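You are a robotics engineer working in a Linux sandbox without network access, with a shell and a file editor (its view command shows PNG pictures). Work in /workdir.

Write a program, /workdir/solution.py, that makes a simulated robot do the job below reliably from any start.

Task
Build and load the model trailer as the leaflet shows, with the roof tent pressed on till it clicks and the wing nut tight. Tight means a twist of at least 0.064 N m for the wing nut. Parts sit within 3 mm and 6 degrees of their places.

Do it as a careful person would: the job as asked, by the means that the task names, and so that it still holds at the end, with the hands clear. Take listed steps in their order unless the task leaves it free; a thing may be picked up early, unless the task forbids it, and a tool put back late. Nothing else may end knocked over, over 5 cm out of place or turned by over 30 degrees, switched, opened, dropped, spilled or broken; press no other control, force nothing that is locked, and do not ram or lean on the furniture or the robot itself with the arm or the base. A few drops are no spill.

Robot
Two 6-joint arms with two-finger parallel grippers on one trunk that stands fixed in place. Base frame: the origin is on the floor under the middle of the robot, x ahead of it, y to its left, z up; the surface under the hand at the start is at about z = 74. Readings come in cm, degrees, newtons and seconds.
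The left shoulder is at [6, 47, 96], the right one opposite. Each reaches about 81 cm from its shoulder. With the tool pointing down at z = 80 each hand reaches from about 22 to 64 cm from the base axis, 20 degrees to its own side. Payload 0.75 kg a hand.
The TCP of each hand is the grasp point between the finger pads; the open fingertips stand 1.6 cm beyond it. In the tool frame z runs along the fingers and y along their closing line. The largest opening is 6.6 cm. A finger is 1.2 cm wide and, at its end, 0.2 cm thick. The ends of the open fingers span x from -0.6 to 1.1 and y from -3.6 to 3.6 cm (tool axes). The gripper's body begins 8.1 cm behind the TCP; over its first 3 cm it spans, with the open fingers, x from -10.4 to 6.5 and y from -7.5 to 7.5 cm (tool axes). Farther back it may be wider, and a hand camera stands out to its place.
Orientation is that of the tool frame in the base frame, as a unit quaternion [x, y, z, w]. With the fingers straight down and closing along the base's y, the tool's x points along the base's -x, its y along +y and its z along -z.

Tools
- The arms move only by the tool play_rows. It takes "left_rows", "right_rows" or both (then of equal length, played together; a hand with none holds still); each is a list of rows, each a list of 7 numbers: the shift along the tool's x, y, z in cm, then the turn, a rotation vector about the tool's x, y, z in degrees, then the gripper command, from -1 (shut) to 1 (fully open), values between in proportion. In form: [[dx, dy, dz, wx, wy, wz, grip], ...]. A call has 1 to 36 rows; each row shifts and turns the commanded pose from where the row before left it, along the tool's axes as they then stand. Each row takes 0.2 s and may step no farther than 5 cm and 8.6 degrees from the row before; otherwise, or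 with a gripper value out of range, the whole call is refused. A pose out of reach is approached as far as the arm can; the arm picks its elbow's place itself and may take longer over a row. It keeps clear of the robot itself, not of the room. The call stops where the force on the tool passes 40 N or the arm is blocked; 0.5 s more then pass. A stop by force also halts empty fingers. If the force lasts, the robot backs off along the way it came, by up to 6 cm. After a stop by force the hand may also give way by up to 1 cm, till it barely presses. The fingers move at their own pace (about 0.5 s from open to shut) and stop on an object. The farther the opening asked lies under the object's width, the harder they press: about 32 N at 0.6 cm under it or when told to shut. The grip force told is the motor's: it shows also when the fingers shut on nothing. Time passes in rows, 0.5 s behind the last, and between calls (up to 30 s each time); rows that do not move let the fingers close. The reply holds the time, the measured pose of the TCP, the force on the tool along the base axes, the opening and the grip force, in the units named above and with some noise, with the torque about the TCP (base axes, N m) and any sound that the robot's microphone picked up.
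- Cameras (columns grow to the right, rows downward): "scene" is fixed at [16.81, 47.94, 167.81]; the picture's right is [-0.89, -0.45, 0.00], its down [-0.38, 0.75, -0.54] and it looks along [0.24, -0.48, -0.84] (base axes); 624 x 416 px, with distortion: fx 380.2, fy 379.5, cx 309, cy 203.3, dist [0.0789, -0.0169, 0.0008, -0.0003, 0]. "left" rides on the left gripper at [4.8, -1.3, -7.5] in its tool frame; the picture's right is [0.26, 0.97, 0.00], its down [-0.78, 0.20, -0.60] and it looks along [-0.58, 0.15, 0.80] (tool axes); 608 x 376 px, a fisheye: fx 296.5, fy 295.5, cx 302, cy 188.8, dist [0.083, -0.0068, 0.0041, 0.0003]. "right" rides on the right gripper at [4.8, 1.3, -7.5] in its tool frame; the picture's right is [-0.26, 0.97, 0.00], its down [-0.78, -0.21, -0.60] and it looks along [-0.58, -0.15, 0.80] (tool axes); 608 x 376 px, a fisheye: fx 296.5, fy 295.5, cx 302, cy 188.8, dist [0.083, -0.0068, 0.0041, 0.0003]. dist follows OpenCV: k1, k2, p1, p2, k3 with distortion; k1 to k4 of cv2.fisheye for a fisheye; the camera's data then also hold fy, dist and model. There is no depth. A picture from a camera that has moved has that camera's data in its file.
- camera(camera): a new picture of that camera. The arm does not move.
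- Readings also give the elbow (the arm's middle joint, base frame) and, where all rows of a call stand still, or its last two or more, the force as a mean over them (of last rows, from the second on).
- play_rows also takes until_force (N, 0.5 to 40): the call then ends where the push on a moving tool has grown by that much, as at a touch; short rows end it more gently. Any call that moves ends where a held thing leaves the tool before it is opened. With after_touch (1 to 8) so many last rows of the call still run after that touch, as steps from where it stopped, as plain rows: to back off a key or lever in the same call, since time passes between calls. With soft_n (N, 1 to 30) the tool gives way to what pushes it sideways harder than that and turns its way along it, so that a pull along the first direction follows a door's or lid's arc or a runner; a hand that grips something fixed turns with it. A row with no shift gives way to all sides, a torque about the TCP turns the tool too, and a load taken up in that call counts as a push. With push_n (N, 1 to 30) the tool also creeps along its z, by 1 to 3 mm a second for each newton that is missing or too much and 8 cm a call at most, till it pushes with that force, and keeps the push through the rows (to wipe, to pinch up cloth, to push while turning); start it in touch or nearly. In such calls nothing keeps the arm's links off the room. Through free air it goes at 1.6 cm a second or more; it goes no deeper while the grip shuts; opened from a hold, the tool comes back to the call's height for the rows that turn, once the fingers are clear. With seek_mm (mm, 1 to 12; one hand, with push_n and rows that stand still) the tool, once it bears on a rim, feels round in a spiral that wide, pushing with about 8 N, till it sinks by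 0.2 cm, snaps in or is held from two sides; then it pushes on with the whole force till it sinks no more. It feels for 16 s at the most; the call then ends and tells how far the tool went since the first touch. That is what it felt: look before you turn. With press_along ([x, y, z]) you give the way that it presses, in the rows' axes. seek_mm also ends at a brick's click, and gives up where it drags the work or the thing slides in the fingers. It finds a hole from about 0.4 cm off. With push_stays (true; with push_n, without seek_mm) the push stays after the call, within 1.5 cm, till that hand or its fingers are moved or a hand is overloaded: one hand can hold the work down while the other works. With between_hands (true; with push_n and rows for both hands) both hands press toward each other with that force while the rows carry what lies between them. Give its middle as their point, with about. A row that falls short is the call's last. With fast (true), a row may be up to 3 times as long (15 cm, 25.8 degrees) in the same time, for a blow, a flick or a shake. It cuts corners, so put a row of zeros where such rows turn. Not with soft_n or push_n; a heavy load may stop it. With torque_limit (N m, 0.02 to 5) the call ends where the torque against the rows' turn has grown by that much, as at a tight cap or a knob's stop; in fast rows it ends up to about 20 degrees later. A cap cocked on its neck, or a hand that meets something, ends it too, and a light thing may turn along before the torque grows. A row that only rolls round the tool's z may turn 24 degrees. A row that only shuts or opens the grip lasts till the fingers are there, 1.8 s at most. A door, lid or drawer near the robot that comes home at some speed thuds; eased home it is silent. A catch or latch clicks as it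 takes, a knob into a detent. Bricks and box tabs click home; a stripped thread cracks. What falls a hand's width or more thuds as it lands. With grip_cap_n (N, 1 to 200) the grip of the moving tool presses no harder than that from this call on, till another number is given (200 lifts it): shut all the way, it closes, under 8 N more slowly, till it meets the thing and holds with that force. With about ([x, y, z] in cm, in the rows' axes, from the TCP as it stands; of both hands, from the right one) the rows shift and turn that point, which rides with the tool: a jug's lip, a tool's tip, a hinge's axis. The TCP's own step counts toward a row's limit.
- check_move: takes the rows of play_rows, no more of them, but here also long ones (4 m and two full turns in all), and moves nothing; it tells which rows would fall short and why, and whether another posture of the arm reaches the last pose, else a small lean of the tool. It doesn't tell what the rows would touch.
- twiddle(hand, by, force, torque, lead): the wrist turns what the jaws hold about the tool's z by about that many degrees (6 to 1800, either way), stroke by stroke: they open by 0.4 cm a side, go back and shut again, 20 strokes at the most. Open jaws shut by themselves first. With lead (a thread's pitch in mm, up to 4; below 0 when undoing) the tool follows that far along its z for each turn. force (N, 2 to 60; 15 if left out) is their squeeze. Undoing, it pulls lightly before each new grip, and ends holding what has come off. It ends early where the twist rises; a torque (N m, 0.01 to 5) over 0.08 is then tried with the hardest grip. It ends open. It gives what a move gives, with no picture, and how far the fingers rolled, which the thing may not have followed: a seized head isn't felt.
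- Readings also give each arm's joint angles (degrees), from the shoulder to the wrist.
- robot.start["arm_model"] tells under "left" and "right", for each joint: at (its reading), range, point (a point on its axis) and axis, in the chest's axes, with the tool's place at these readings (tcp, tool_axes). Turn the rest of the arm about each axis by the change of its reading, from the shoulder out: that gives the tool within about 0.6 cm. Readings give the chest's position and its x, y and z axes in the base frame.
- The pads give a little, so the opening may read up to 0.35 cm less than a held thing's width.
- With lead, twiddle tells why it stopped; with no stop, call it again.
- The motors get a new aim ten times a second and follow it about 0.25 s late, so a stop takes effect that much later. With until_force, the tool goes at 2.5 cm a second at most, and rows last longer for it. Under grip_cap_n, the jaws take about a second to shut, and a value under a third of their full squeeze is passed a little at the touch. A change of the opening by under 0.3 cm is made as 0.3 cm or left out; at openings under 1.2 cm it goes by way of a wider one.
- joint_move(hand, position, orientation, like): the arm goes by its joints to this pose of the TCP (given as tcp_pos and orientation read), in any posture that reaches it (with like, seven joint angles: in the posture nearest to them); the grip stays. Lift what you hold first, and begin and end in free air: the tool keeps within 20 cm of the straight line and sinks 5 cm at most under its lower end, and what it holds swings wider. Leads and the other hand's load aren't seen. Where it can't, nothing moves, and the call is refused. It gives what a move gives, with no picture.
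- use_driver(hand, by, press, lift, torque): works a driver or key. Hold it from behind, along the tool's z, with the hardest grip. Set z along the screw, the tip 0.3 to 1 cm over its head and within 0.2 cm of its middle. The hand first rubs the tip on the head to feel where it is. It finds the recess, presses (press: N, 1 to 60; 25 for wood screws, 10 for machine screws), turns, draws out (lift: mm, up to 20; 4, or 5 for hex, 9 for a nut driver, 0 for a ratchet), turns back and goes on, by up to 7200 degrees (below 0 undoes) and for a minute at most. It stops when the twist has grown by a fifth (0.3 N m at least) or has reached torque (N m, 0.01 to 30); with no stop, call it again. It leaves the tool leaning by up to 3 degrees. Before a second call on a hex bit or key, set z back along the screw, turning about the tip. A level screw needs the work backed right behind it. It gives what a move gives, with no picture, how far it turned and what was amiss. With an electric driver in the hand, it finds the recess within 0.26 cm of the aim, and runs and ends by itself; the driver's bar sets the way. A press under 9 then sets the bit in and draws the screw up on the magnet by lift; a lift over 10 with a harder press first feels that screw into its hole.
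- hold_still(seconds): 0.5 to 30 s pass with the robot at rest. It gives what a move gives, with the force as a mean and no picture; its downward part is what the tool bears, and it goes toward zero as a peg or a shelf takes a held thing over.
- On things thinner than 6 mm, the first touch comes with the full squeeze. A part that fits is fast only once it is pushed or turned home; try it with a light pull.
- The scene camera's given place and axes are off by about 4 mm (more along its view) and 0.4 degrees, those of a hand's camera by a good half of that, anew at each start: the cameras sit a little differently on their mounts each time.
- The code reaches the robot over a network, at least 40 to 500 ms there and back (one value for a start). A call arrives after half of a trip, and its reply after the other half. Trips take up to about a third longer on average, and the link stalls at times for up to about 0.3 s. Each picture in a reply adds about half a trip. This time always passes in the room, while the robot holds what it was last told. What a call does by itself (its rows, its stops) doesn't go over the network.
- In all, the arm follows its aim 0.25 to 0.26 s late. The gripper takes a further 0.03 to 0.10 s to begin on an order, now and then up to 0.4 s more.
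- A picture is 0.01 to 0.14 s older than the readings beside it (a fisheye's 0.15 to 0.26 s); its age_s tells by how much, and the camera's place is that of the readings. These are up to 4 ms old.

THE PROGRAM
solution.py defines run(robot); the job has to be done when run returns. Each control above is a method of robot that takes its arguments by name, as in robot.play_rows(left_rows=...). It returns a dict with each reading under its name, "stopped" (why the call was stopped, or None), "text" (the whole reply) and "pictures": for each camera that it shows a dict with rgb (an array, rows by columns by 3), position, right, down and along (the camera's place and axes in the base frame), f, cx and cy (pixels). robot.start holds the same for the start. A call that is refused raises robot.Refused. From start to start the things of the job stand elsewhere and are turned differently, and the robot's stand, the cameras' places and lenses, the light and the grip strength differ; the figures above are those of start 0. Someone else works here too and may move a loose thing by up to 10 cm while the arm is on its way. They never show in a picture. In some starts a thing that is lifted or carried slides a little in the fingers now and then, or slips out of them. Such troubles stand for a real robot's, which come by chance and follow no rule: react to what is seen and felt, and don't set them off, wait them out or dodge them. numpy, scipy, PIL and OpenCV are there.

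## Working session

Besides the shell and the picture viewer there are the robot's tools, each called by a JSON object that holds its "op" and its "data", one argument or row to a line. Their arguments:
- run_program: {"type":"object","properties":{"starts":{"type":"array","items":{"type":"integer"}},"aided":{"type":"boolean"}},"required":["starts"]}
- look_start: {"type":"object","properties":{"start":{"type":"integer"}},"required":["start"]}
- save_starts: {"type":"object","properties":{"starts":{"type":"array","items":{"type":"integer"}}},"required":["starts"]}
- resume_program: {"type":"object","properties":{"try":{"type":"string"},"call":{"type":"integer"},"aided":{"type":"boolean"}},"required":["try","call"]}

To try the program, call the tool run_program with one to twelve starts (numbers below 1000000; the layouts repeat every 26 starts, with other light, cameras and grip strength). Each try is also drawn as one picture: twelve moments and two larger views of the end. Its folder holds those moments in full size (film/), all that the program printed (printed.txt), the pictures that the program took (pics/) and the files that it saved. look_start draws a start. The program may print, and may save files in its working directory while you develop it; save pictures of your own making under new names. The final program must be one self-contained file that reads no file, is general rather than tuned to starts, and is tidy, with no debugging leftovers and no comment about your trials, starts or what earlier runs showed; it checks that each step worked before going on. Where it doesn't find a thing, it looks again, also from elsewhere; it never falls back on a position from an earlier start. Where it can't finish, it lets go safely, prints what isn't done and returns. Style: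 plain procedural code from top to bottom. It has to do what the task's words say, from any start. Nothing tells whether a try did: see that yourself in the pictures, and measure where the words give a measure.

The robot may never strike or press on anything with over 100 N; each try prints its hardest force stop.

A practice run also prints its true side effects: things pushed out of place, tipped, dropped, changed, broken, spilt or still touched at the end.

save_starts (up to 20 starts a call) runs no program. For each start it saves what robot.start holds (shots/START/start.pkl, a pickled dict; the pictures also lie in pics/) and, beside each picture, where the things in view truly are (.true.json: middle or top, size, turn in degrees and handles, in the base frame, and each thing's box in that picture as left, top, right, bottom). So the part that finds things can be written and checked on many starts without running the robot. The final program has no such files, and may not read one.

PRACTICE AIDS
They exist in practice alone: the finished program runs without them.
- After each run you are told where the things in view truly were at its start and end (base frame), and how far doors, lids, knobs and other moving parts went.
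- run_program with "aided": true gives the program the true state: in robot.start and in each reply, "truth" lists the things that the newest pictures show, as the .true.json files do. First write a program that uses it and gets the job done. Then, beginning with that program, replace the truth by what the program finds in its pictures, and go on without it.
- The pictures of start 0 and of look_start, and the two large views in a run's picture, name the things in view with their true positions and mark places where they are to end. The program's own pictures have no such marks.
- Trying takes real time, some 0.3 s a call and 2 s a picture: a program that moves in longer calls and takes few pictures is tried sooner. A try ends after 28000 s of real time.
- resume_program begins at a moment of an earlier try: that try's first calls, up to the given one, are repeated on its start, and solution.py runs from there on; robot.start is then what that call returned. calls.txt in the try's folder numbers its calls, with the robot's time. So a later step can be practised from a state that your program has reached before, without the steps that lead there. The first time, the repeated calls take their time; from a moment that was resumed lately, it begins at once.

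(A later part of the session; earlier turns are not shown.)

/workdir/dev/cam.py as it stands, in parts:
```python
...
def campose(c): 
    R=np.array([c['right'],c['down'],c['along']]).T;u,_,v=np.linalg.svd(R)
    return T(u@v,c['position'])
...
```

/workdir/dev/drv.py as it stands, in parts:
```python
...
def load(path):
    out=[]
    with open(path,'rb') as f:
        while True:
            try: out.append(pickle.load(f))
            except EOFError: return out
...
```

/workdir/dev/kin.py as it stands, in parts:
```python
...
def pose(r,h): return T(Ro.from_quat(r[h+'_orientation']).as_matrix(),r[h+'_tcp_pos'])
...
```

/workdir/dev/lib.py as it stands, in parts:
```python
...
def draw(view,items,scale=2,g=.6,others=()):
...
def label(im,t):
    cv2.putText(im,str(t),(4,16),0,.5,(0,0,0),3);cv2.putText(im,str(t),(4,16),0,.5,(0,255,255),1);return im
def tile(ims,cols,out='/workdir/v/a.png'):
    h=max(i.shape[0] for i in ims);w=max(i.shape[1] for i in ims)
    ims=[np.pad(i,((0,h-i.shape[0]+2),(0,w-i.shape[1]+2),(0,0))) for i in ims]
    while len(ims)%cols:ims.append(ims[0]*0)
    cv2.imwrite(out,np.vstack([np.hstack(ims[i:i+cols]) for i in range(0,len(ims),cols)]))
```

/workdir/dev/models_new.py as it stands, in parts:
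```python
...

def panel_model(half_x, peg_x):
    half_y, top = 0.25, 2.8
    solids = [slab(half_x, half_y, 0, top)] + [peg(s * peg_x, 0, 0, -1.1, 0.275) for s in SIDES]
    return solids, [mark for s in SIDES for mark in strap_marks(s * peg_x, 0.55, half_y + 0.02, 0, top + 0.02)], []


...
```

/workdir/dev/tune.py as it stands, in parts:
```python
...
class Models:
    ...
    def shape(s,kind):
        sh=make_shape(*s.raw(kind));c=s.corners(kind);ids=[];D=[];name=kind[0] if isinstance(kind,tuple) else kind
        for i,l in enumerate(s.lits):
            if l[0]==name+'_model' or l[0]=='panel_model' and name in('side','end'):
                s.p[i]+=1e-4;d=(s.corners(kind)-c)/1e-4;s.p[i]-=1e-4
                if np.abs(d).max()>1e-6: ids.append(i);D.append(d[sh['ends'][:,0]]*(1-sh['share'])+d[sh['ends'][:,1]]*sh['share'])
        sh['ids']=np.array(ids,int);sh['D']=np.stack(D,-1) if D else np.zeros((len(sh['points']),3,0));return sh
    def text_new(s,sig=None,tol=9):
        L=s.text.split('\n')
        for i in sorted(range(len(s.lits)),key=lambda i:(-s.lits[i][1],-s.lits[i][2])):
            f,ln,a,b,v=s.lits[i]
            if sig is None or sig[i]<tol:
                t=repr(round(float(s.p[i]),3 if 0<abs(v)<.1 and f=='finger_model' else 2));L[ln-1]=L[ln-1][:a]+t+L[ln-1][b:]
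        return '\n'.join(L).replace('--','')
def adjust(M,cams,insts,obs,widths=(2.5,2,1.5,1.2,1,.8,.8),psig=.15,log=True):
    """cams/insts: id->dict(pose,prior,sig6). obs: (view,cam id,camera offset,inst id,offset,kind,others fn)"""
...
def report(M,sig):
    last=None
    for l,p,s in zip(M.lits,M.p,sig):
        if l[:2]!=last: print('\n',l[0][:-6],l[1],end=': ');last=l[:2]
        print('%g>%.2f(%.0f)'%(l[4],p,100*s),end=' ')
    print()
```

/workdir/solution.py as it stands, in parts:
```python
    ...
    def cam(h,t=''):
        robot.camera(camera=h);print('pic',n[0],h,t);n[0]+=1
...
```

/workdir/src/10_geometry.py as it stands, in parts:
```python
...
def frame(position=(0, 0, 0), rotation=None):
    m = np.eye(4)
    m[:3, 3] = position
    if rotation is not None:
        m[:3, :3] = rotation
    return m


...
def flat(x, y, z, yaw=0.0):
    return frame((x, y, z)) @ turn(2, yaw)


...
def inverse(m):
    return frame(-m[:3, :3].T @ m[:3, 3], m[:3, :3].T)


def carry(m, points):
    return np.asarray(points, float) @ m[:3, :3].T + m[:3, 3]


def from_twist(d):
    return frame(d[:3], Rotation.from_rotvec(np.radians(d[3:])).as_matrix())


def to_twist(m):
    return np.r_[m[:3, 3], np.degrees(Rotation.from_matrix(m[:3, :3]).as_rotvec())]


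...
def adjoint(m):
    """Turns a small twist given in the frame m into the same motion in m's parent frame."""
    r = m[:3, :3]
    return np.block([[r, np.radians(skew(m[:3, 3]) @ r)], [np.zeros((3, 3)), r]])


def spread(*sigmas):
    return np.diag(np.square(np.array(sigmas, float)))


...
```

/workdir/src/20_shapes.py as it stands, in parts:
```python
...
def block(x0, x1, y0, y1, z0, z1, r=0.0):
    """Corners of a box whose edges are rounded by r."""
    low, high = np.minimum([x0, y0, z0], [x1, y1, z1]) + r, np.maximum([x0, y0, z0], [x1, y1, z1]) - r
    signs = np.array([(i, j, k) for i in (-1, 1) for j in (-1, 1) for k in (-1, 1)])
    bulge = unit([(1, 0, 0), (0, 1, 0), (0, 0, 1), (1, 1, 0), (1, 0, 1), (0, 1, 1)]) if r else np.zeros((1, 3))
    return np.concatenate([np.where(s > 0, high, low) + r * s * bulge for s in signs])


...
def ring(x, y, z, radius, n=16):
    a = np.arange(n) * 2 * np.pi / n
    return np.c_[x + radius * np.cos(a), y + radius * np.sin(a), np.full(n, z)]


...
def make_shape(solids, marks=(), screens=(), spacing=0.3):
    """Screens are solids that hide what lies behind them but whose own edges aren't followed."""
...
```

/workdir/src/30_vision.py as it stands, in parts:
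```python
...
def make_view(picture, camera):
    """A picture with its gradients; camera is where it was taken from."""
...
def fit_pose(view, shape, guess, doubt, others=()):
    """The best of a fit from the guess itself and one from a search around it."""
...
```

View /workdir/v/a.png

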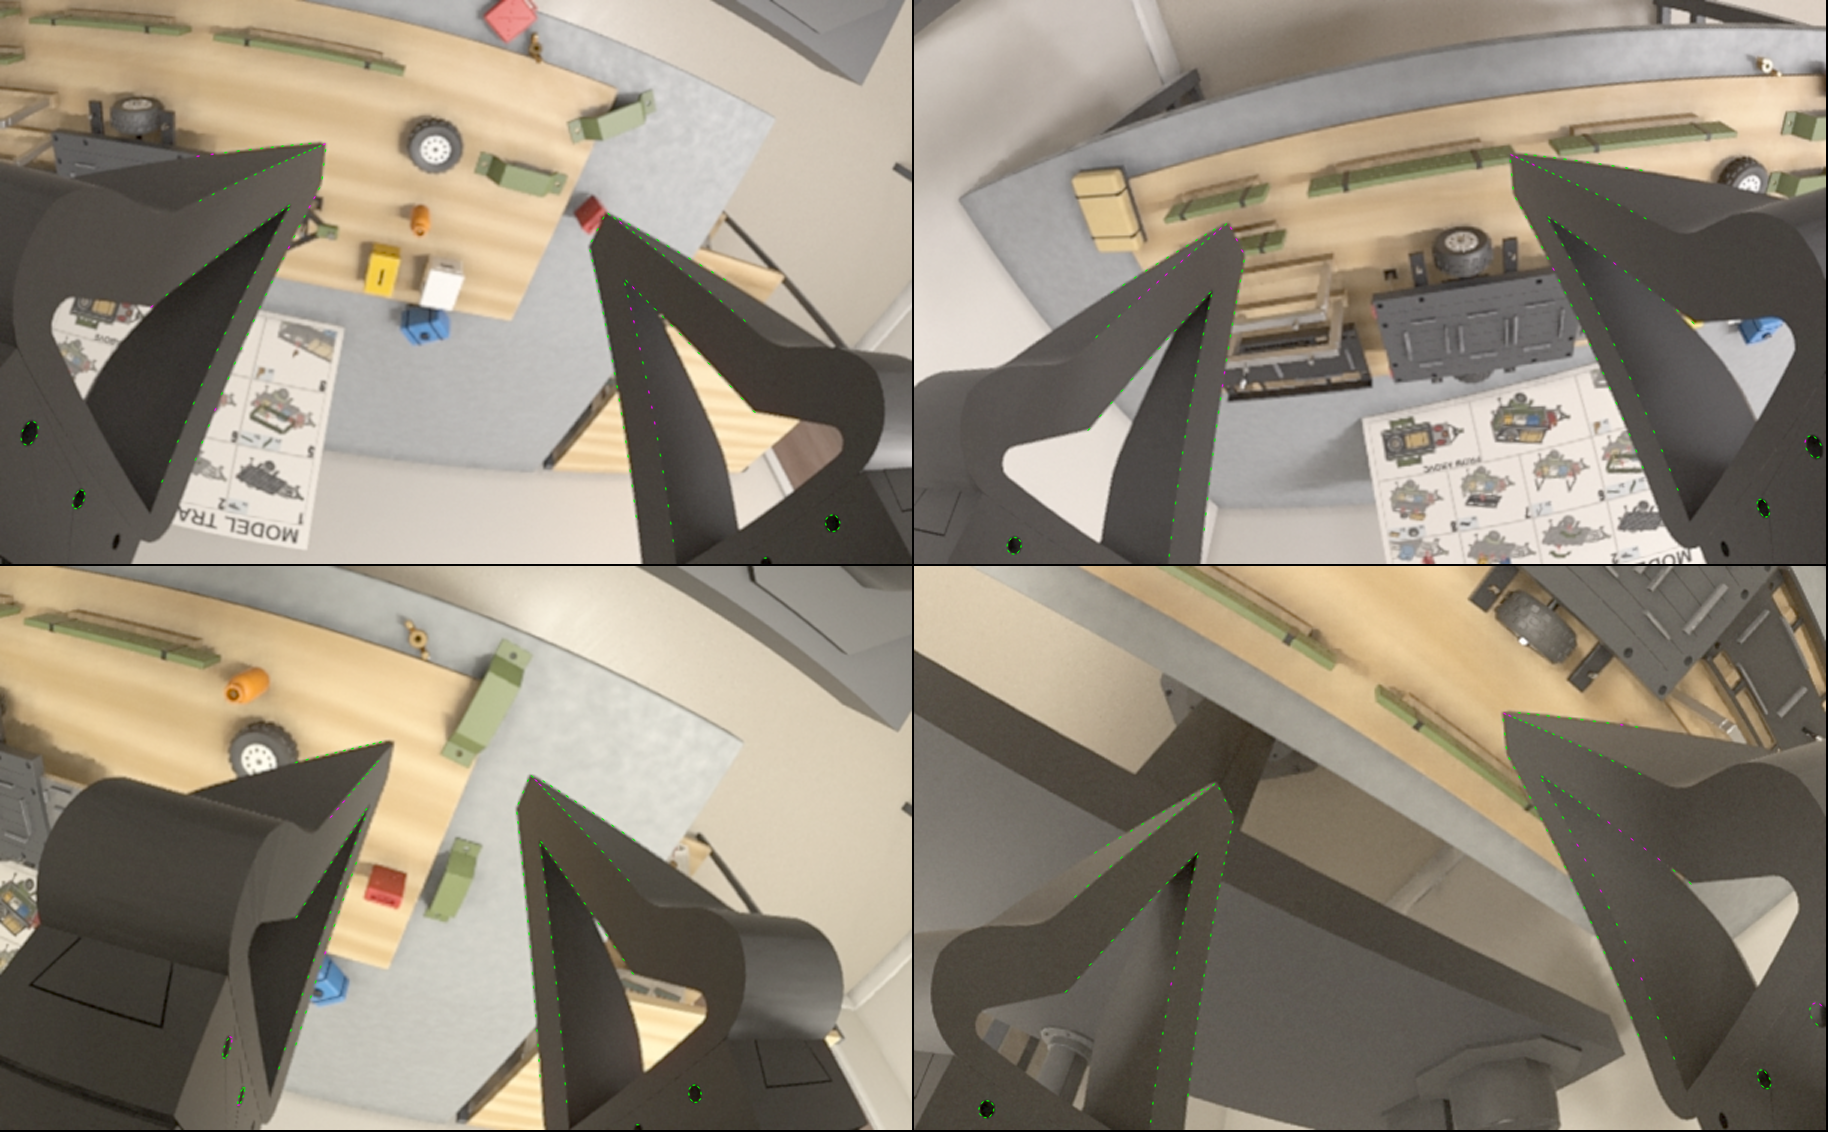

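```bash
cd /workdir; cp dev/models_new.py src/25_models.py; cat >> src/25_models.py <<'E'


def finger_solids(side):
    def pad(x, z, depth=0.0):
        return x, side * (0.17 - 0.1 * z + depth), z

    wedge = [pad(0.92, 1.66), pad(-0.09, 1.66), pad(2.1, -4.4), pad(-2.55, -5.1),
             pad(0.9, 1.6, 0.2), pad(-0.09, 1.6, 0.2), pad(1.95, -3.4, 1.9), pad(-2.2, -4.6, 2.0)]
    bulge = [(x, side * y, z) for x, z, _ in ring(1.75, -4.9, 0, 1.1, 10) for y in (0.6, 2.75)]
    return [np.array(wedge), np.array(bulge), block(-2.3, 2.0, side * 0.7, side * 2.8, -7.2, -4.6)]
E
cd dev; cat > tune_a.py <<'E'
import pickle;from tune import *;import drv,kin,cam,meas
FS={s:make_shape(finger_solids(s)) for s in(-1,1)}
MT={'left':np.array([-0.07,-0.08,-0.66,-0.14,0.09,0.07]),'right':np.array([0.02,0.07,0.23,0.14,0.24,-0.01])}
def mk(c,r,h,W):
    v=make_view(c,W);X=inverse(kin.pose(r,h))@cam.campose(c)@from_twist(MT[h]);v['X']=X;v['w']=r[h+'_gripper_width'];sethand(v);return v
def sethand(v): v['hand']=[(FS[s],v['camera']@inverse(v['X'])@frame((0,s*v['w']/2,0)),.08) for s in(-1,1)]
views={i:mk(v['c'],v['r'],'right' if i<44 else 'left',v['W']) for i,v in meas.V.items()}
P=dict(trailer=flat(50,-12.3,81.6),board=flat(45.7,-6.9,74.9),tank=flat(66.6,27.2,74,44),cooler=flat(57,22.7,74.9),chest=flat(57,15.4,74.9),
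 can1=flat(49,23.9,74.9,90),can2=flat(49,30.7,74.9,90),bottle=flat(34.8,15.7,74.9),mudguard1=flat(48.5,36.8,74,1),
 side1=flat(33.5,-16.8,76.2,90),side2=flat(33.5,4.2,76.2,90),end1=flat(33,-34.3,76.2,90),end2=flat(38,-34.3,76.2,90),
 hoop1=flat(43,-32.3,76.2,90),hoop2=flat(47.8,-32.3,76.2,90),rack=flat(56.5,-35.8,75.9),wheel=flat(40.5,17.7,74.9),tent=flat(31.7,-45.5,74.9,30))
kind=lambda n:n.rstrip('12')
if __name__=='__main__':
    S={k:make_shape(*globals()[k+'_model']()) for k in {kind(n) for n in P}}
    tile([label(draw(views[i],[(S[kind(n)],p) for n,p in P.items()],1.5,others=[(S[kind(n)],p,-.02) for n,p in P.items()]),i) for i in(1,3,41,56,49,73)],2)
E
time python3 tune_a.py
```

```text
real	0m4.962s
user	0m2.934s
sys	0m2.217s
```

View /workdir/v/a.png

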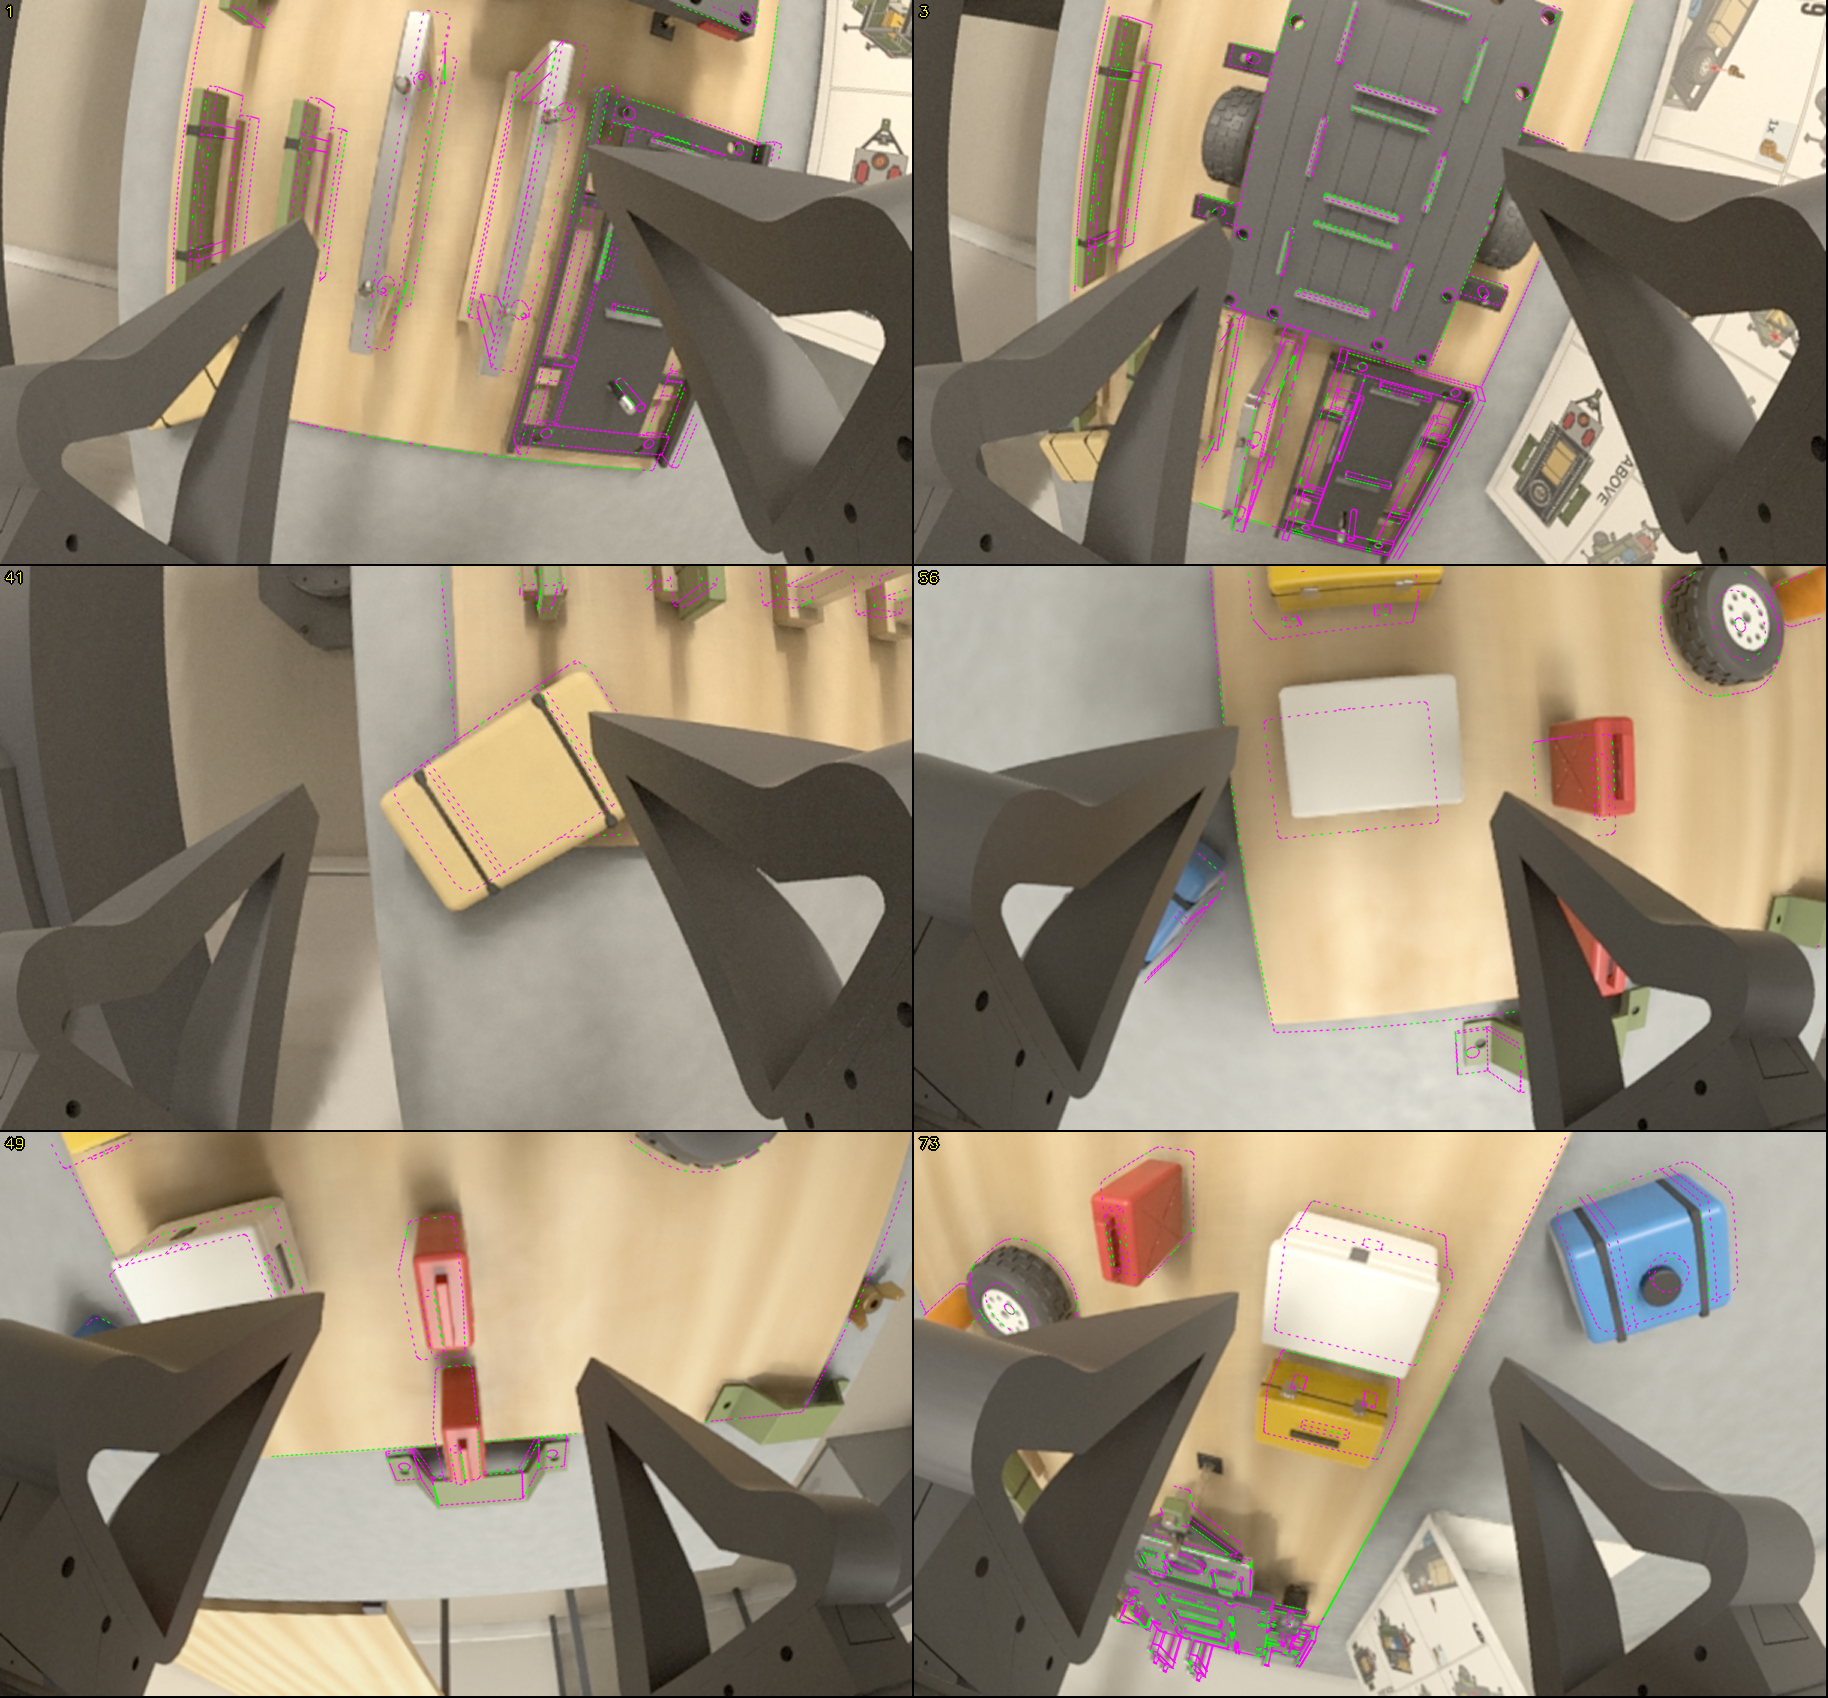

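```bash
cd /workdir/dev; cat > tune_b.py <<'E'
from tune_a import *
import time
P['trailer']=flat(50.1,-12.3,81.5);P['board']=flat(46,-6.8,74.9)
so=[];ma=[];sc=[]
for n,p in P.items():
    a,b,c=globals()[kind(n)+'_model']();so+=[carry(p,x) for x in a];sc+=[carry(p,x) for x in c];ma+=[(carry(p,x),p[:3,:3]@nn) for x,nn in b]
ALL=make_shape(so,ma,sc,.4);print(len(ALL['points']))
out={}
for i,v in views.items():
    t=time.time();C=v['camera'].copy();A=adjoint(C);D=A@spread(.5,.5,.5,.5,.5,.5)@A.T
    f=fit_pose(v,ALL,np.eye(4),D);out[i]=inverse(f['pose'])@C
    print(i,'%.2f %.0f %.1f'%(f['match'],f['count'],f['strayed']),(out[i][:3,3]-C[:3,3]).round(1),'%.1fs'%(time.time()-t),end='\n' if i%3==2 else ' | ')
pickle.dump(out,open('cams5.pkl','wb'))
E
time python3 tune_b.py
```

```text
12582
0 0.54 320 5.0 [ 0.6 -0.3 -0.8] 0.7s | 1 0.52 712 2.1 [ 0.5  0.4 -0.2] 0.5s | 2 0.56 540 4.1 [-0.1  0.2 -0.6] 0.4s
3 0.50 867 2.5 [ 0.2  0.3 -0.4] 0.6s | 4 0.47 500 0.9 [ 0.2  0.1 -0.2] 0.4s | 5 0.58 519 3.5 [ 0.  -0.4 -0.1] 0.5s
6 0.48 308 3.3 [ 0.9  0.2 -0.4] 0.9s | 7 0.59 654 4.2 [ 0.4  0.3 -1.1] 0.9s | 8 0.44 602 2.2 [ 0.1  0.1 -0.3] 1.0s
9 0.48 631 1.6 [ 0.4  0.1 -0.3] 0.6s | 10 0.48 608 2.3 [ 0.6  0.1 -0.3] 0.5s | 11 0.41 290 3.3 [ 0.8 -0.4 -0.4] 0.4s
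12 0.55 917 1.9 [ 0.6  0.2 -0.4] 0.6s | 13 0.50 567 2.2 [ 0.4  0.2 -0.5] 0.5s | 14 0.46 617 4.7 [ 0.1 -0.7 -0.7] 0.5s
15 0.52 444 1.1 [ 0.3 -0.3 -0. ] 0.4s | 16 0.47 521 1.5 [ 0.5  0.1 -0.3] 0.6s | 17 0.54 757 1.7 [ 0.2 -0.2 -0.2] 0.7s
18 0.53 653 1.8 [ 0.7 -0.1 -0.3] 0.5s | 19 0.58 252 3.8 [ 0.7 -0.5 -0.4] 0.3s | 20 0.49 424 2.5 [ 0.7  0.2 -0.5] 0.5s
21 0.48 593 1.6 [ 0.3  0.1 -0.2] 0.5s | 22 0.45 539 1.4 [ 0.3  0.1 -0.1] 0.5s | 23 0.52 668 1.7 [ 0.5  0.1 -0.4] 0.6s
24 0.50 362 1.8 [ 0.4  0.2 -0.3] 0.4s | 25 0.52 391 1.6 [ 0.1  0.4 -0.2] 0.4s | 26 0.48 603 2.1 [ 0.4  0.6 -0.2] 0.5s
27 0.54 891 1.8 [ 0.6  0.3 -0.4] 0.7s | 28 0.58 546 1.3 [0.5 0.1 0. ] 0.4s | 29 0.58 891 1.1 [ 0.4  0.1 -0.2] 0.8s
30 0.52 346 3.5 [ 0.1  0.2 -0.8] 0.5s | 31 0.50 550 1.8 [ 0.1  0.6 -0.1] 0.5s | 32 0.54 453 2.9 [ 1.   0.2 -0.1] 0.6s
33 0.50 603 3.5 [-0.1  0.3  0.4] 0.7s | 34 0.49 713 3.1 [ 0.3  0.5 -0.5] 0.8s | 35 0.54 899 4.0 [ 0.2  0.4 -0.3] 0.8s
36 0.52 494 2.0 [-0.1  0.2 -0.2] 0.5s | 37 0.48 479 2.2 [-0.1  0.2  0.1] 0.5s | 38 0.52 456 1.6 [ 0.1  0.2 -0.7] 0.7s
39 0.57 899 1.2 [ 0.5  0.3 -0.2] 0.8s | 40 0.47 712 1.5 [ 0.6  0.1 -0.3] 0.7s | 41 0.53 157 4.0 [-0.1  0.1 -0.8] 0.2s
42 0.49 440 1.7 [ 0.3 -0.5 -0.5] 0.4s | 43 0.50 375 1.5 [-0.3  0.2 -0.1] 0.5s | 45 0.62 366 2.0 [-0.  -0.2 -0.1] 0.3s | 46 0.58 360 1.7 [ 0.4  0.2 -0.4] 0.3s | 47 0.57 233 3.7 [0.6 0.2 0.7] 0.3s
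48 0.55 346 2.7 [ 0.6 -0.1  0. ] 0.4s | 49 0.56 261 3.5 [0.6 0.4 0.3] 0.3s | 50 0.51 480 0.7 [ 0.1 -0.  -0.2] 0.4s
51 0.75 325 4.2 [ 1.   0.2 -0.1] 0.3s | 52 0.65 231 6.2 [ 1.1  0.7 -0.9] 0.3s | 53 0.43 266 3.7 [ 1.   0.  -0.1] 0.3s
54 0.53 684 1.9 [-0.1 -0.1 -0.5] 0.5s | 55 0.53 195 3.0 [ 1.1  0.2 -0.1] 0.3s | 56 0.52 209 2.4 [ 0.6  0.6 -0.1] 0.3s
57 0.60 681 1.4 [ 0.4  0.2 -0.3] 0.6s | 58 0.49 457 1.4 [ 0.4  0.  -0.3] 0.4s | 59 0.43 419 2.7 [ 0.6 -0.1 -0.6] 0.5s
60 0.50 778 1.8 [-0.1 -0.2 -0.3] 0.7s | 61 0.55 263 3.1 [-0.1  0.5 -0.6] 0.4s | 62 0.41 282 3.0 [-0.2 -0.5 -0. ] 0.6s
63 0.46 419 2.5 [ 0.5  0.1 -0. ] 0.4s | 64 0.57 424 2.2 [ 0.4  0.3 -0.3] 0.7s | 65 0.50 689 2.4 [ 0.4  0.3 -0.3] 0.8s
66 0.49 533 1.7 [0.1 0.2 0.5] 0.7s | 67 0.61 483 2.6 [ 0.6  0.3 -0.2] 0.7s | 68 0.64 380 3.5 [ 0.3  0.5 -0.4] 0.5s
69 0.62 449 2.2 [ 0.3  0.4 -0.2] 0.6s | 70 0.46 262 4.9 [0.3 0.2 0.6] 0.4s | 71 0.49 586 2.5 [-0.2  0.5 -0.2] 0.7s
72 0.49 627 2.1 [ 0.   0.7 -0.1] 0.7s | 73 0.55 699 2.1 [ 0.5  0.5 -0.4] 0.8s | 74 0.50 654 2.0 [ 0.3  0.6 -0.3] 0.7s
75 0.55 415 2.1 [ 0.5  0.2 -0.1] 0.4s | 76 0.61 397 1.6 [ 0.3  0.2 -0.3] 0.4s | 
real	0m46.203s
user	0m55.671s
sys	0m10.434s
```

```bash
cd /workdir/dev; cat > tune_c.py <<'E'
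from tune_a import *
from scipy.optimize import least_squares
P['trailer']=flat(50.1,-12.3,81.5);P['board']=flat(46,-6.8,74.9)
H=lambda i:'right' if i<44 else 'left'
Q={i:kin.ik(H(i),kin.pose(meas.V[i]['r'],H(i))) for i in views}
def kinfit(C):
    pr={};offs={}
    for h in('left','right'):
        ids=[i for i in C if H(i)==h]
        pred=lambda x,i:kin.fk(h,Q[i]+x[:6])@views[i]['X']@from_twist(x[6:])
        f=lambda x:np.r_[np.concatenate([to_twist(inverse(pred(x,i))@C[i])/[.1,.1,.1,.2,.2,.2] for i in ids]),x[6:]/.03]
        r=least_squares(f,np.r_[drv.OFF0[h],np.zeros(6)],loss='soft_l1');offs[h]=r.x
        print(h,r.x,'res',(r.fun[:-6].reshape(-1,6)*[.1,.1,.1,.2,.2,.2]).std(0))
        for i in ids: pr[i]=pred(r.x,i)
    return pr,offs
if __name__=='__main__':
    pr,_=kinfit(pickle.load(open('cams5.pkl','rb')))
    cams={i:dict(pose=pr[i].copy(),prior=pr[i],sig=[.08,.08,.08,.12,.12,.12]) for i in views}
    insts={n:dict(pose=p.copy(),prior=p,sig=[.05,.05,.05,.2,.2,.4]) for n,p in P.items()}
    insts['trailer']['sig']=[.3,.3,.2,.05,.05,1];insts['tent']['sig']=[.5,.5,.2,2,2,5];insts['board']['sig']=[.1,.1,.03,.01,.01,.05]
    def others(view,S,me):
        sethand(view);return [(S[kind(n)],v['pose'],-.02) for n,v in insts.items() if n!=me]
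    obs=[(v,i,np.eye(4),n,np.eye(4),kind(n),others) for i,v in views.items() for n in P if np.linalg.norm(P[n][:3,3]-pr[i][:3,3])<(28 if n!='board' else 99)]
    M=Models([k+'_model' for k in {kind(n) for n in P}]+['panel_model'])
    for ws in((4,3),(3,2.5),(2,1.6),(1.3,1.1),(1,.9,.8)):
        sig=adjust(M,cams,insts,obs,ws,psig=.12);pr,offs=kinfit({i:c['pose'] for i,c in cams.items()})
        for i in cams: cams[i]['prior']=pr[i]
    report(M,sig);open('models_new.py','w').write(M.text_new(sig,.08));pickle.dump((cams,insts),open('ba5.pkl','wb'))
    for n,v in insts.items(): print(n,to_twist(v['pose']))
    S={k:M.shape(k) for k in {kind(n) for n in P}}
    tile([label(draw(views[i],[(S[kind(n)],p['pose']) for n,p in insts.items()],1.5,others=others(views[i],S,0)),i) for i in(1,3,18,56,49,73)],2)
E
time python3 tune_c.py
```

```text
left [-1.21 -0.12 -0.42  3.05  1.26  3.14  0.04  0.03  0.   -0.04 -0.02 -0.02] res [0.32 0.28 0.21 0.92 0.7  0.41]
right [ 0.31  0.4  -0.96 -1.71  2.19 -0.04  0.07  0.01  0.05 -0.04 -0.15 -0.04] res [0.25 0.28 0.22 0.58 0.49 0.45]
4 trailer 0.33/2.38 board 0.35/2.11 side 0.35/1.85 end 0.41/1.83 hoop 0.26/2.57 rack 0.33/2.50 wheel 0.42/1.71 tent 0.38/2.52 chest 0.42/1.80 can 0.35/1.89 bottle 0.37/1.84 tank 0.65/1.50 cooler 0.38/1.98 mudguard 0.49/1.95
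3 trailer 0.39/1.55 board 0.43/1.50 side 0.39/1.43 end 0.50/1.34 hoop 0.40/1.77 rack 0.44/1.54 wheel 0.52/1.12 tent 0.47/1.02 chest 0.60/1.07 can 0.57/1.08 bottle 0.57/1.15 tank 0.58/0.92 cooler 0.62/1.10 mudguard 0.54/1.19
left [-1.22 -0.15 -0.35  3.04  1.22  3.15  0.03  0.06  0.03 -0.03 -0.01 -0.01] res [0.04 0.03 0.04 0.03 0.04 0.04]
right [ 0.27  0.37 -0.9  -1.69  2.16 -0.08  0.06  0.    0.05 -0.04 -0.1  -0.04] res [0.06 0.06 0.08 0.05 0.08 0.07]
3 trailer 0.44/1.43 board 0.47/1.38 side 0.48/1.26 end 0.59/1.16 hoop 0.52/1.38 rack 0.48/1.29 wheel 0.57/1.04 tent 0.51/0.90 chest 0.69/0.91 can 0.64/0.92 bottle 0.63/0.92 tank 0.59/0.89 cooler 0.64/0.98 mudguard 0.71/0.96
2.5 trailer 0.48/1.20 board 0.50/1.17 side 0.56/1.07 end 0.68/0.95 hoop 0.58/1.08 rack 0.50/1.02 wheel 0.52/0.95 tent 0.48/0.85 chest 0.69/0.80 can 0.66/0.79 bottle 0.63/0.75 tank 0.60/0.78 cooler 0.61/0.86 mudguard 0.68/0.81
left [-1.22 -0.17 -0.3   3.04  1.2   3.17  0.02  0.07  0.05 -0.03 -0.01 -0.01] res [0.05 0.04 0.04 0.04 0.05 0.05]
right [ 0.24  0.35 -0.84 -1.66  2.12 -0.12  0.06  0.    0.06 -0.05 -0.07 -0.04] res [0.09 0.08 0.09 0.06 0.08 0.09]
2 trailer 0.51/1.02 board 0.55/1.00 side 0.63/0.84 end 0.74/0.76 hoop 0.63/0.90 rack 0.51/0.89 wheel 0.53/0.85 tent 0.50/0.76 chest 0.77/0.66 can 0.69/0.69 bottle 0.63/0.73 tank 0.66/0.73 cooler 0.64/0.76 mudguard 0.68/0.67
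1.6 trailer 0.55/0.89 board 0.61/0.85 side 0.71/0.68 end 0.77/0.64 hoop 0.68/0.74 rack 0.53/0.82 wheel 0.59/0.80 tent 0.57/0.72 chest 0.82/0.56 can 0.75/0.62 bottle 0.65/0.71 tank 0.76/0.65 cooler 0.67/0.70 mudguard 0.69/0.57
left [-1.23 -0.19 -0.26  3.06  1.18  3.18  0.02  0.08  0.06 -0.02 -0.01 -0.01] res [0.06 0.05 0.05 0.05 0.06 0.07]
right [ 0.21  0.33 -0.76 -1.63  2.05 -0.17  0.07 -0.    0.07 -0.06 -0.06 -0.04] res [0.1  0.08 0.1  0.08 0.11 0.1 ]
1.3 trailer 0.57/0.78 board 0.68/0.72 side 0.76/0.61 end 0.79/0.56 hoop 0.72/0.64 rack 0.56/0.77 wheel 0.63/0.74 tent 0.61/0.70 chest 0.83/0.51 can 0.78/0.58 bottle 0.65/0.71 tank 0.83/0.56 cooler 0.70/0.64 mudguard 0.71/0.50
1.1 trailer 0.60/0.71 board 0.75/0.59 side 0.82/0.51 end 0.80/0.51 hoop 0.74/0.58 rack 0.64/0.69 wheel 0.68/0.71 tent 0.68/0.66 chest 0.84/0.49 can 0.82/0.51 bottle 0.70/0.67 tank 0.83/0.49 cooler 0.77/0.60 mudguard 0.84/0.44
left [-1.22 -0.19 -0.24  3.09  1.17  3.18  0.02  0.09  0.06 -0.02 -0.01 -0.01] res [0.06 0.05 0.05 0.05 0.08 0.08]
right [ 0.19  0.36 -0.71 -1.62  2.   -0.19  0.07 -0.01  0.07 -0.1  -0.05 -0.03] res [0.11 0.09 0.12 0.11 0.13 0.11]
1 trailer 0.62/0.67 board 0.81/0.49 side 0.83/0.47 end 0.81/0.49 hoop 0.76/0.54 rack 0.72/0.57 wheel 0.73/0.66 tent 0.70/0.62 chest 0.84/0.49 can 0.85/0.46 bottle 0.77/0.58 tank 0.82/0.51 cooler 0.85/0.52 mudguard 0.91/0.34
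0.9 trailer 0.64/0.64 board 0.83/0.42 side 0.85/0.44 end 0.82/0.47 hoop 0.77/0.53 rack 0.74/0.53 wheel 0.75/0.62 tent 0.73/0.59 chest 0.86/0.47 can 0.86/0.45 bottle 0.84/0.48 tank 0.83/0.48 cooler 0.88/0.42 mudguard 0.91/0.32
0.8 trailer 0.65/0.60 board 0.84/0.39 side 0.86/0.42 end 0.82/0.45 hoop 0.77/0.52 rack 0.74/0.51 wheel 0.79/0.59 tent 0.75/0.56 chest 0.86/0.46 can 0.86/0.43 bottle 0.84/0.48 tank 0.83/0.46 cooler 0.89/0.35 mudguard 0.91/0.29
left [-1.22 -0.17 -0.21  3.12  1.16  3.17  0.02  0.1   0.05 -0.02 -0.01 -0.01] res [0.06 0.06 0.05 0.05 0.1  0.08]
right [ 0.17  0.4  -0.7  -1.62  1.97 -0.2   0.08 -0.01  0.05 -0.15 -0.06 -0.04] res [0.12 0.09 0.12 0.13 0.14 0.11]

 trailer 17: 0.2>0.02(0) 0.35>0.52(0) 0.9>0.62(0) 2.2>1.81(1) 
 trailer 18: 6.1>6.20(0) 9.8>9.99(1) 1>1.24(1) 4.4>4.36(1) 4.4>4.41(1) 9.8>9.80(12) 16.4>16.59(1) 1.2>1.25(1) 0.7>0.65(2) 0.7>0.68(2) 19.9>20.13(2) 22.2>22.21(2) 2>1.66(4) 0.8>0.29(4) 0.1>0.14(4) 
 trailer 19: 5.5>5.51(0) 2.95>3.02(0) 2.2>2.40(0) 0.1>0.10(0) 2.85>2.93(0) 2.1>2.28(0) 
 trailer 20: 5.7>5.71(0) 3.05>3.13(0) 1.8>1.98(0) 
 trailer 21: 14.8>14.88(1) 0.5>-0.04(1) 1.25>1.31(1) 14.8>15.04(1) 0.5>-0.03(1) 1.5>1.41(1) 
 trailer 22: 18.5>18.50(12) 0.35>0.35(12) 6.7>6.70(12) 0.35>0.35(12) 0.5>0.50(12) 21.6>21.60(12) 0.4>0.40(12) 0.4>0.40(12) 0.3>0.30(12) 
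 trailer 24: 2.75>2.75(0) 12.35>12.32(1) 0.92>1.08(0) 1.85>2.30(0) 
 trailer 25: 3.2>3.58(3) 16.5>16.54(3) 0.4>0.69(2) 20>20.26(3) 0.7>0.54(1) 2>1.19(1) 1.3>0.95(1) 
 trailer 26: 3.3>3.30(1) 5.3>5.29(1) 
 trailer 27: 6>6.06(2) 9.2>9.39(1) 0.6>0.68(1) 0.6>0.69(1) 2.5>1.82(1) 7.8>8.01(1) 1.1>1.06(2) 0.25>0.21(1) 
 trailer 28: 0.35>0.33(0) 5.55>5.61(1) 9.3>9.40(1) 3>3.00(1) 9.3>9.41(1) 5.55>5.61(1) 5.4>5.50(1) 
 trailer 29: 2.85>2.85(12) 1.1>1.10(12) 2.85>2.85(12) 1.1>1.10(12) 7.7>7.70(12) 3.9>3.90(12) 
 board 35: 16.5>16.47(1) 41.2>40.99(1) 0.9>0.83(1) 
 board 36: 12.2>12.28(4) 9.9>10.06(2) 6.4>6.36(2) 12.2>12.29(4) 11.1>10.97(2) 6.4>6.37(1) 12.7>12.78(4) 27.4>27.55(2) 4>3.88(1) 7.7>7.78(4) 27.4>27.56(2) 4>3.88(1) 
 board 37: 2.7>2.77(4) 25.4>25.54(1) 6.5>6.48(1) 2.1>2.04(4) 25.4>25.53(1) 6.5>6.49(1) 
 board 38: 0.8>1.02(4) 0.8>0.56(4) 1.2>1.25(0) 
 board 39: 6.3>6.03(1) 15.3>15.49(3) 0.5>0.56(6) 0.5>0.41(6) 1>1.01(1) 34.4>34.49(6) 23.4>23.46(6) 
 tank 44: 2.1>2.10(1) 3.5>3.42(4) 
 tank 45: 2.8>2.79(2) 0.4>0.44(4) 0.65>0.65(3) 0.65>0.70(2) 3.9>3.83(3) 
 tank 46: 1.6>1.61(1) 0.3>0.35(2) 0.03>0.03(2) 0.3>0.30(12) 0.03>-0.07(4) 
 cooler 50: 2.6>2.70(1) 1.9>2.02(1) 2.8>2.78(12) 0.15>0.30(4) 2.7>2.76(1) 2>2.06(1) 2.8>2.76(3) 3.4>3.43(3) 0.12>0.18(3) 
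 cooler 51: 2.6>2.60(12) 2.75>2.70(2) 0.8>0.80(11) 0.8>0.80(11) 2>2.13(4) 2.3>2.14(4) 
 cooler 52: 0.3>0.30(2) 0.3>0.29(3) 1.9>2.08(1) 2.05>2.09(1) 2.5>2.25(5) 3.1>3.12(3) 
 chest 57: 2.9>2.90(1) 1.6>1.71(1) 
 chest 58: 2.8>2.78(3) 0.12>0.24(2) 1.1>1.20(2) 0.15>0.21(1) 2.8>2.90(2) 3.1>2.94(2) 
 chest 59: 1.35>1.31(2) 1.9>1.89(2) 1.7>1.77(1) 1.6>1.44(3) 2.4>2.46(2) 
 can 64: 1.7>1.67(1) 0.8>0.78(1) 3.9>3.90(2) 0.15>0.23(2) 1.05>1.07(1) 0.18>0.18(0) 4.15>3.93(2) 4.5>4.46(2) 
 bottle 68: 1.1>1.07(1) 0.65>0.70(1) 4.4>4.37(4) 
 bottle 69: 0.95>0.91(6) 0.2>0.09(5) 2.9>2.93(8) 0.95>0.99(3) 3.3>3.29(8) 0.6>0.60(12) 3.6>3.60(12) 
 bottle 70: 3.6>3.69(4) 0.48>0.48(1) 
 mudguard 74: 1.3>1.29(1) 0.18>0.01(1) 3.55>3.80(1) 2.4>2.49(1) 2.2>1.93(2) 
 mudguard 77: 5.1>5.15(1) 
 mudguard 80: 4.3>4.32(3) 0.33>0.25(2) 
 panel 85: 0.25>0.28(0) 2.8>2.71(1) 
 panel 86: 1.1>1.10(12) 0.275>0.42(1) 
 panel 87: 0.55>0.56(1) 0.02>0.01(0) 0.02>0.04(1) 
 side 91: 8.8>8.76(1) 5.4>5.49(1) 
 end 95: 5>4.96(1) 3>3.00(1) 
 hoop 99: 5.55>5.61(0) 0.45>0.42(0) 6.4>6.54(1) 7.3>7.33(1) 
 hoop 100: 6.03>6.02(1) 
 hoop 103: 1.1>1.10(12) 0.275>0.46(1) 3.5>3.40(1) 1>1.05(1) 0.27>0.23(0) 
 rack 109: 0.4>0.29(1) 4.8>4.86(0) 10.05>10.09(1) 8.7>8.72(1) 
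 rack 110: 3.05>3.10(0) 5.3>5.17(1) 0.24>0.16(1) 0.24>0.22(1) 3.5>3.42(2) 
 rack 111: 3.75>3.85(1) 2.7>2.88(1) 4.5>4.69(1) 0.3>0.01(1) 0.5>0.36(1) 
 rack 114: 5.3>5.28(0) 1.8>1.35(1) 
 rack 115: 3.05>3.00(2) 4.3>4.22(1) 4.8>4.79(1) 
 rack 116: 3.5>3.41(1) 9.3>9.42(1) 0.33>0.30(1) 
 tent 121: 2.5>2.59(1) 2.5>2.35(3) 
 tent 122: 4.35>4.29(1) 2.6>2.52(1) 0.4>0.63(2) 4.2>4.37(1) 0.4>0.51(3) 0.5>0.47(3) 
 tent 123: 2.35>2.45(0) 0.22>0.01(1) 0.02>0.05(2) 0.6>0.60(12) 0.02>0.10(2) 
 wheel 127: 2.8>2.82(1) 2.4>2.57(2) 2.3>2.19(2) 
 wheel 128: 0.35>0.35(3) 0.35>0.34(2) 
 wheel 129: 1.5>1.46(0) 0.3>0.26(1) 
trailer [ 50.35 -12.37  81.09   0.04  -0.09   0.03]
board [45.88 -6.84 74.87  0.02 -0.04 -0.07]
tank [66.57 27.21 74.05 -0.04  0.07 43.78]
cooler [56.92 22.68 74.92  0.06 -0.11  0.15]
chest [56.92 15.37 74.96  0.07 -0.23 -0.04]
can1 [48.92 23.87 74.93 -0.25 -0.15 89.94]
can2 [48.91 30.69 74.94 -0.03 -0.03 90.02]
bottle [34.69 15.64 74.9  -0.09 -0.07  0.03]
mudguard1 [48.45 36.84 74.2   0.05 -0.14  0.99]
side1 [ 33.37 -16.88  76.21  -0.03  -0.17  89.97]
side2 [33.38  4.14 76.22  0.04 -0.03 89.92]
end1 [ 32.84 -34.37  76.2   -0.19  -0.29  89.93]
end2 [ 37.84 -34.38  76.19   0.01  -0.03  89.91]
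hoop1 [ 42.85 -32.38  76.19   0.04  -0.12  89.96]
hoop2 [ 47.66 -32.39  76.19  -0.02  -0.21  89.95]
rack [ 56.38 -35.9   75.95   0.02  -0.06  -0.04]
wheel [40.4  17.67 74.99 -0.   -0.04 -0.03]
tent [ 31.53 -45.55  74.88  -0.04   0.67  30.52]
real	1m18.991s
user	1m55.991s
sys	0m1.947s
```

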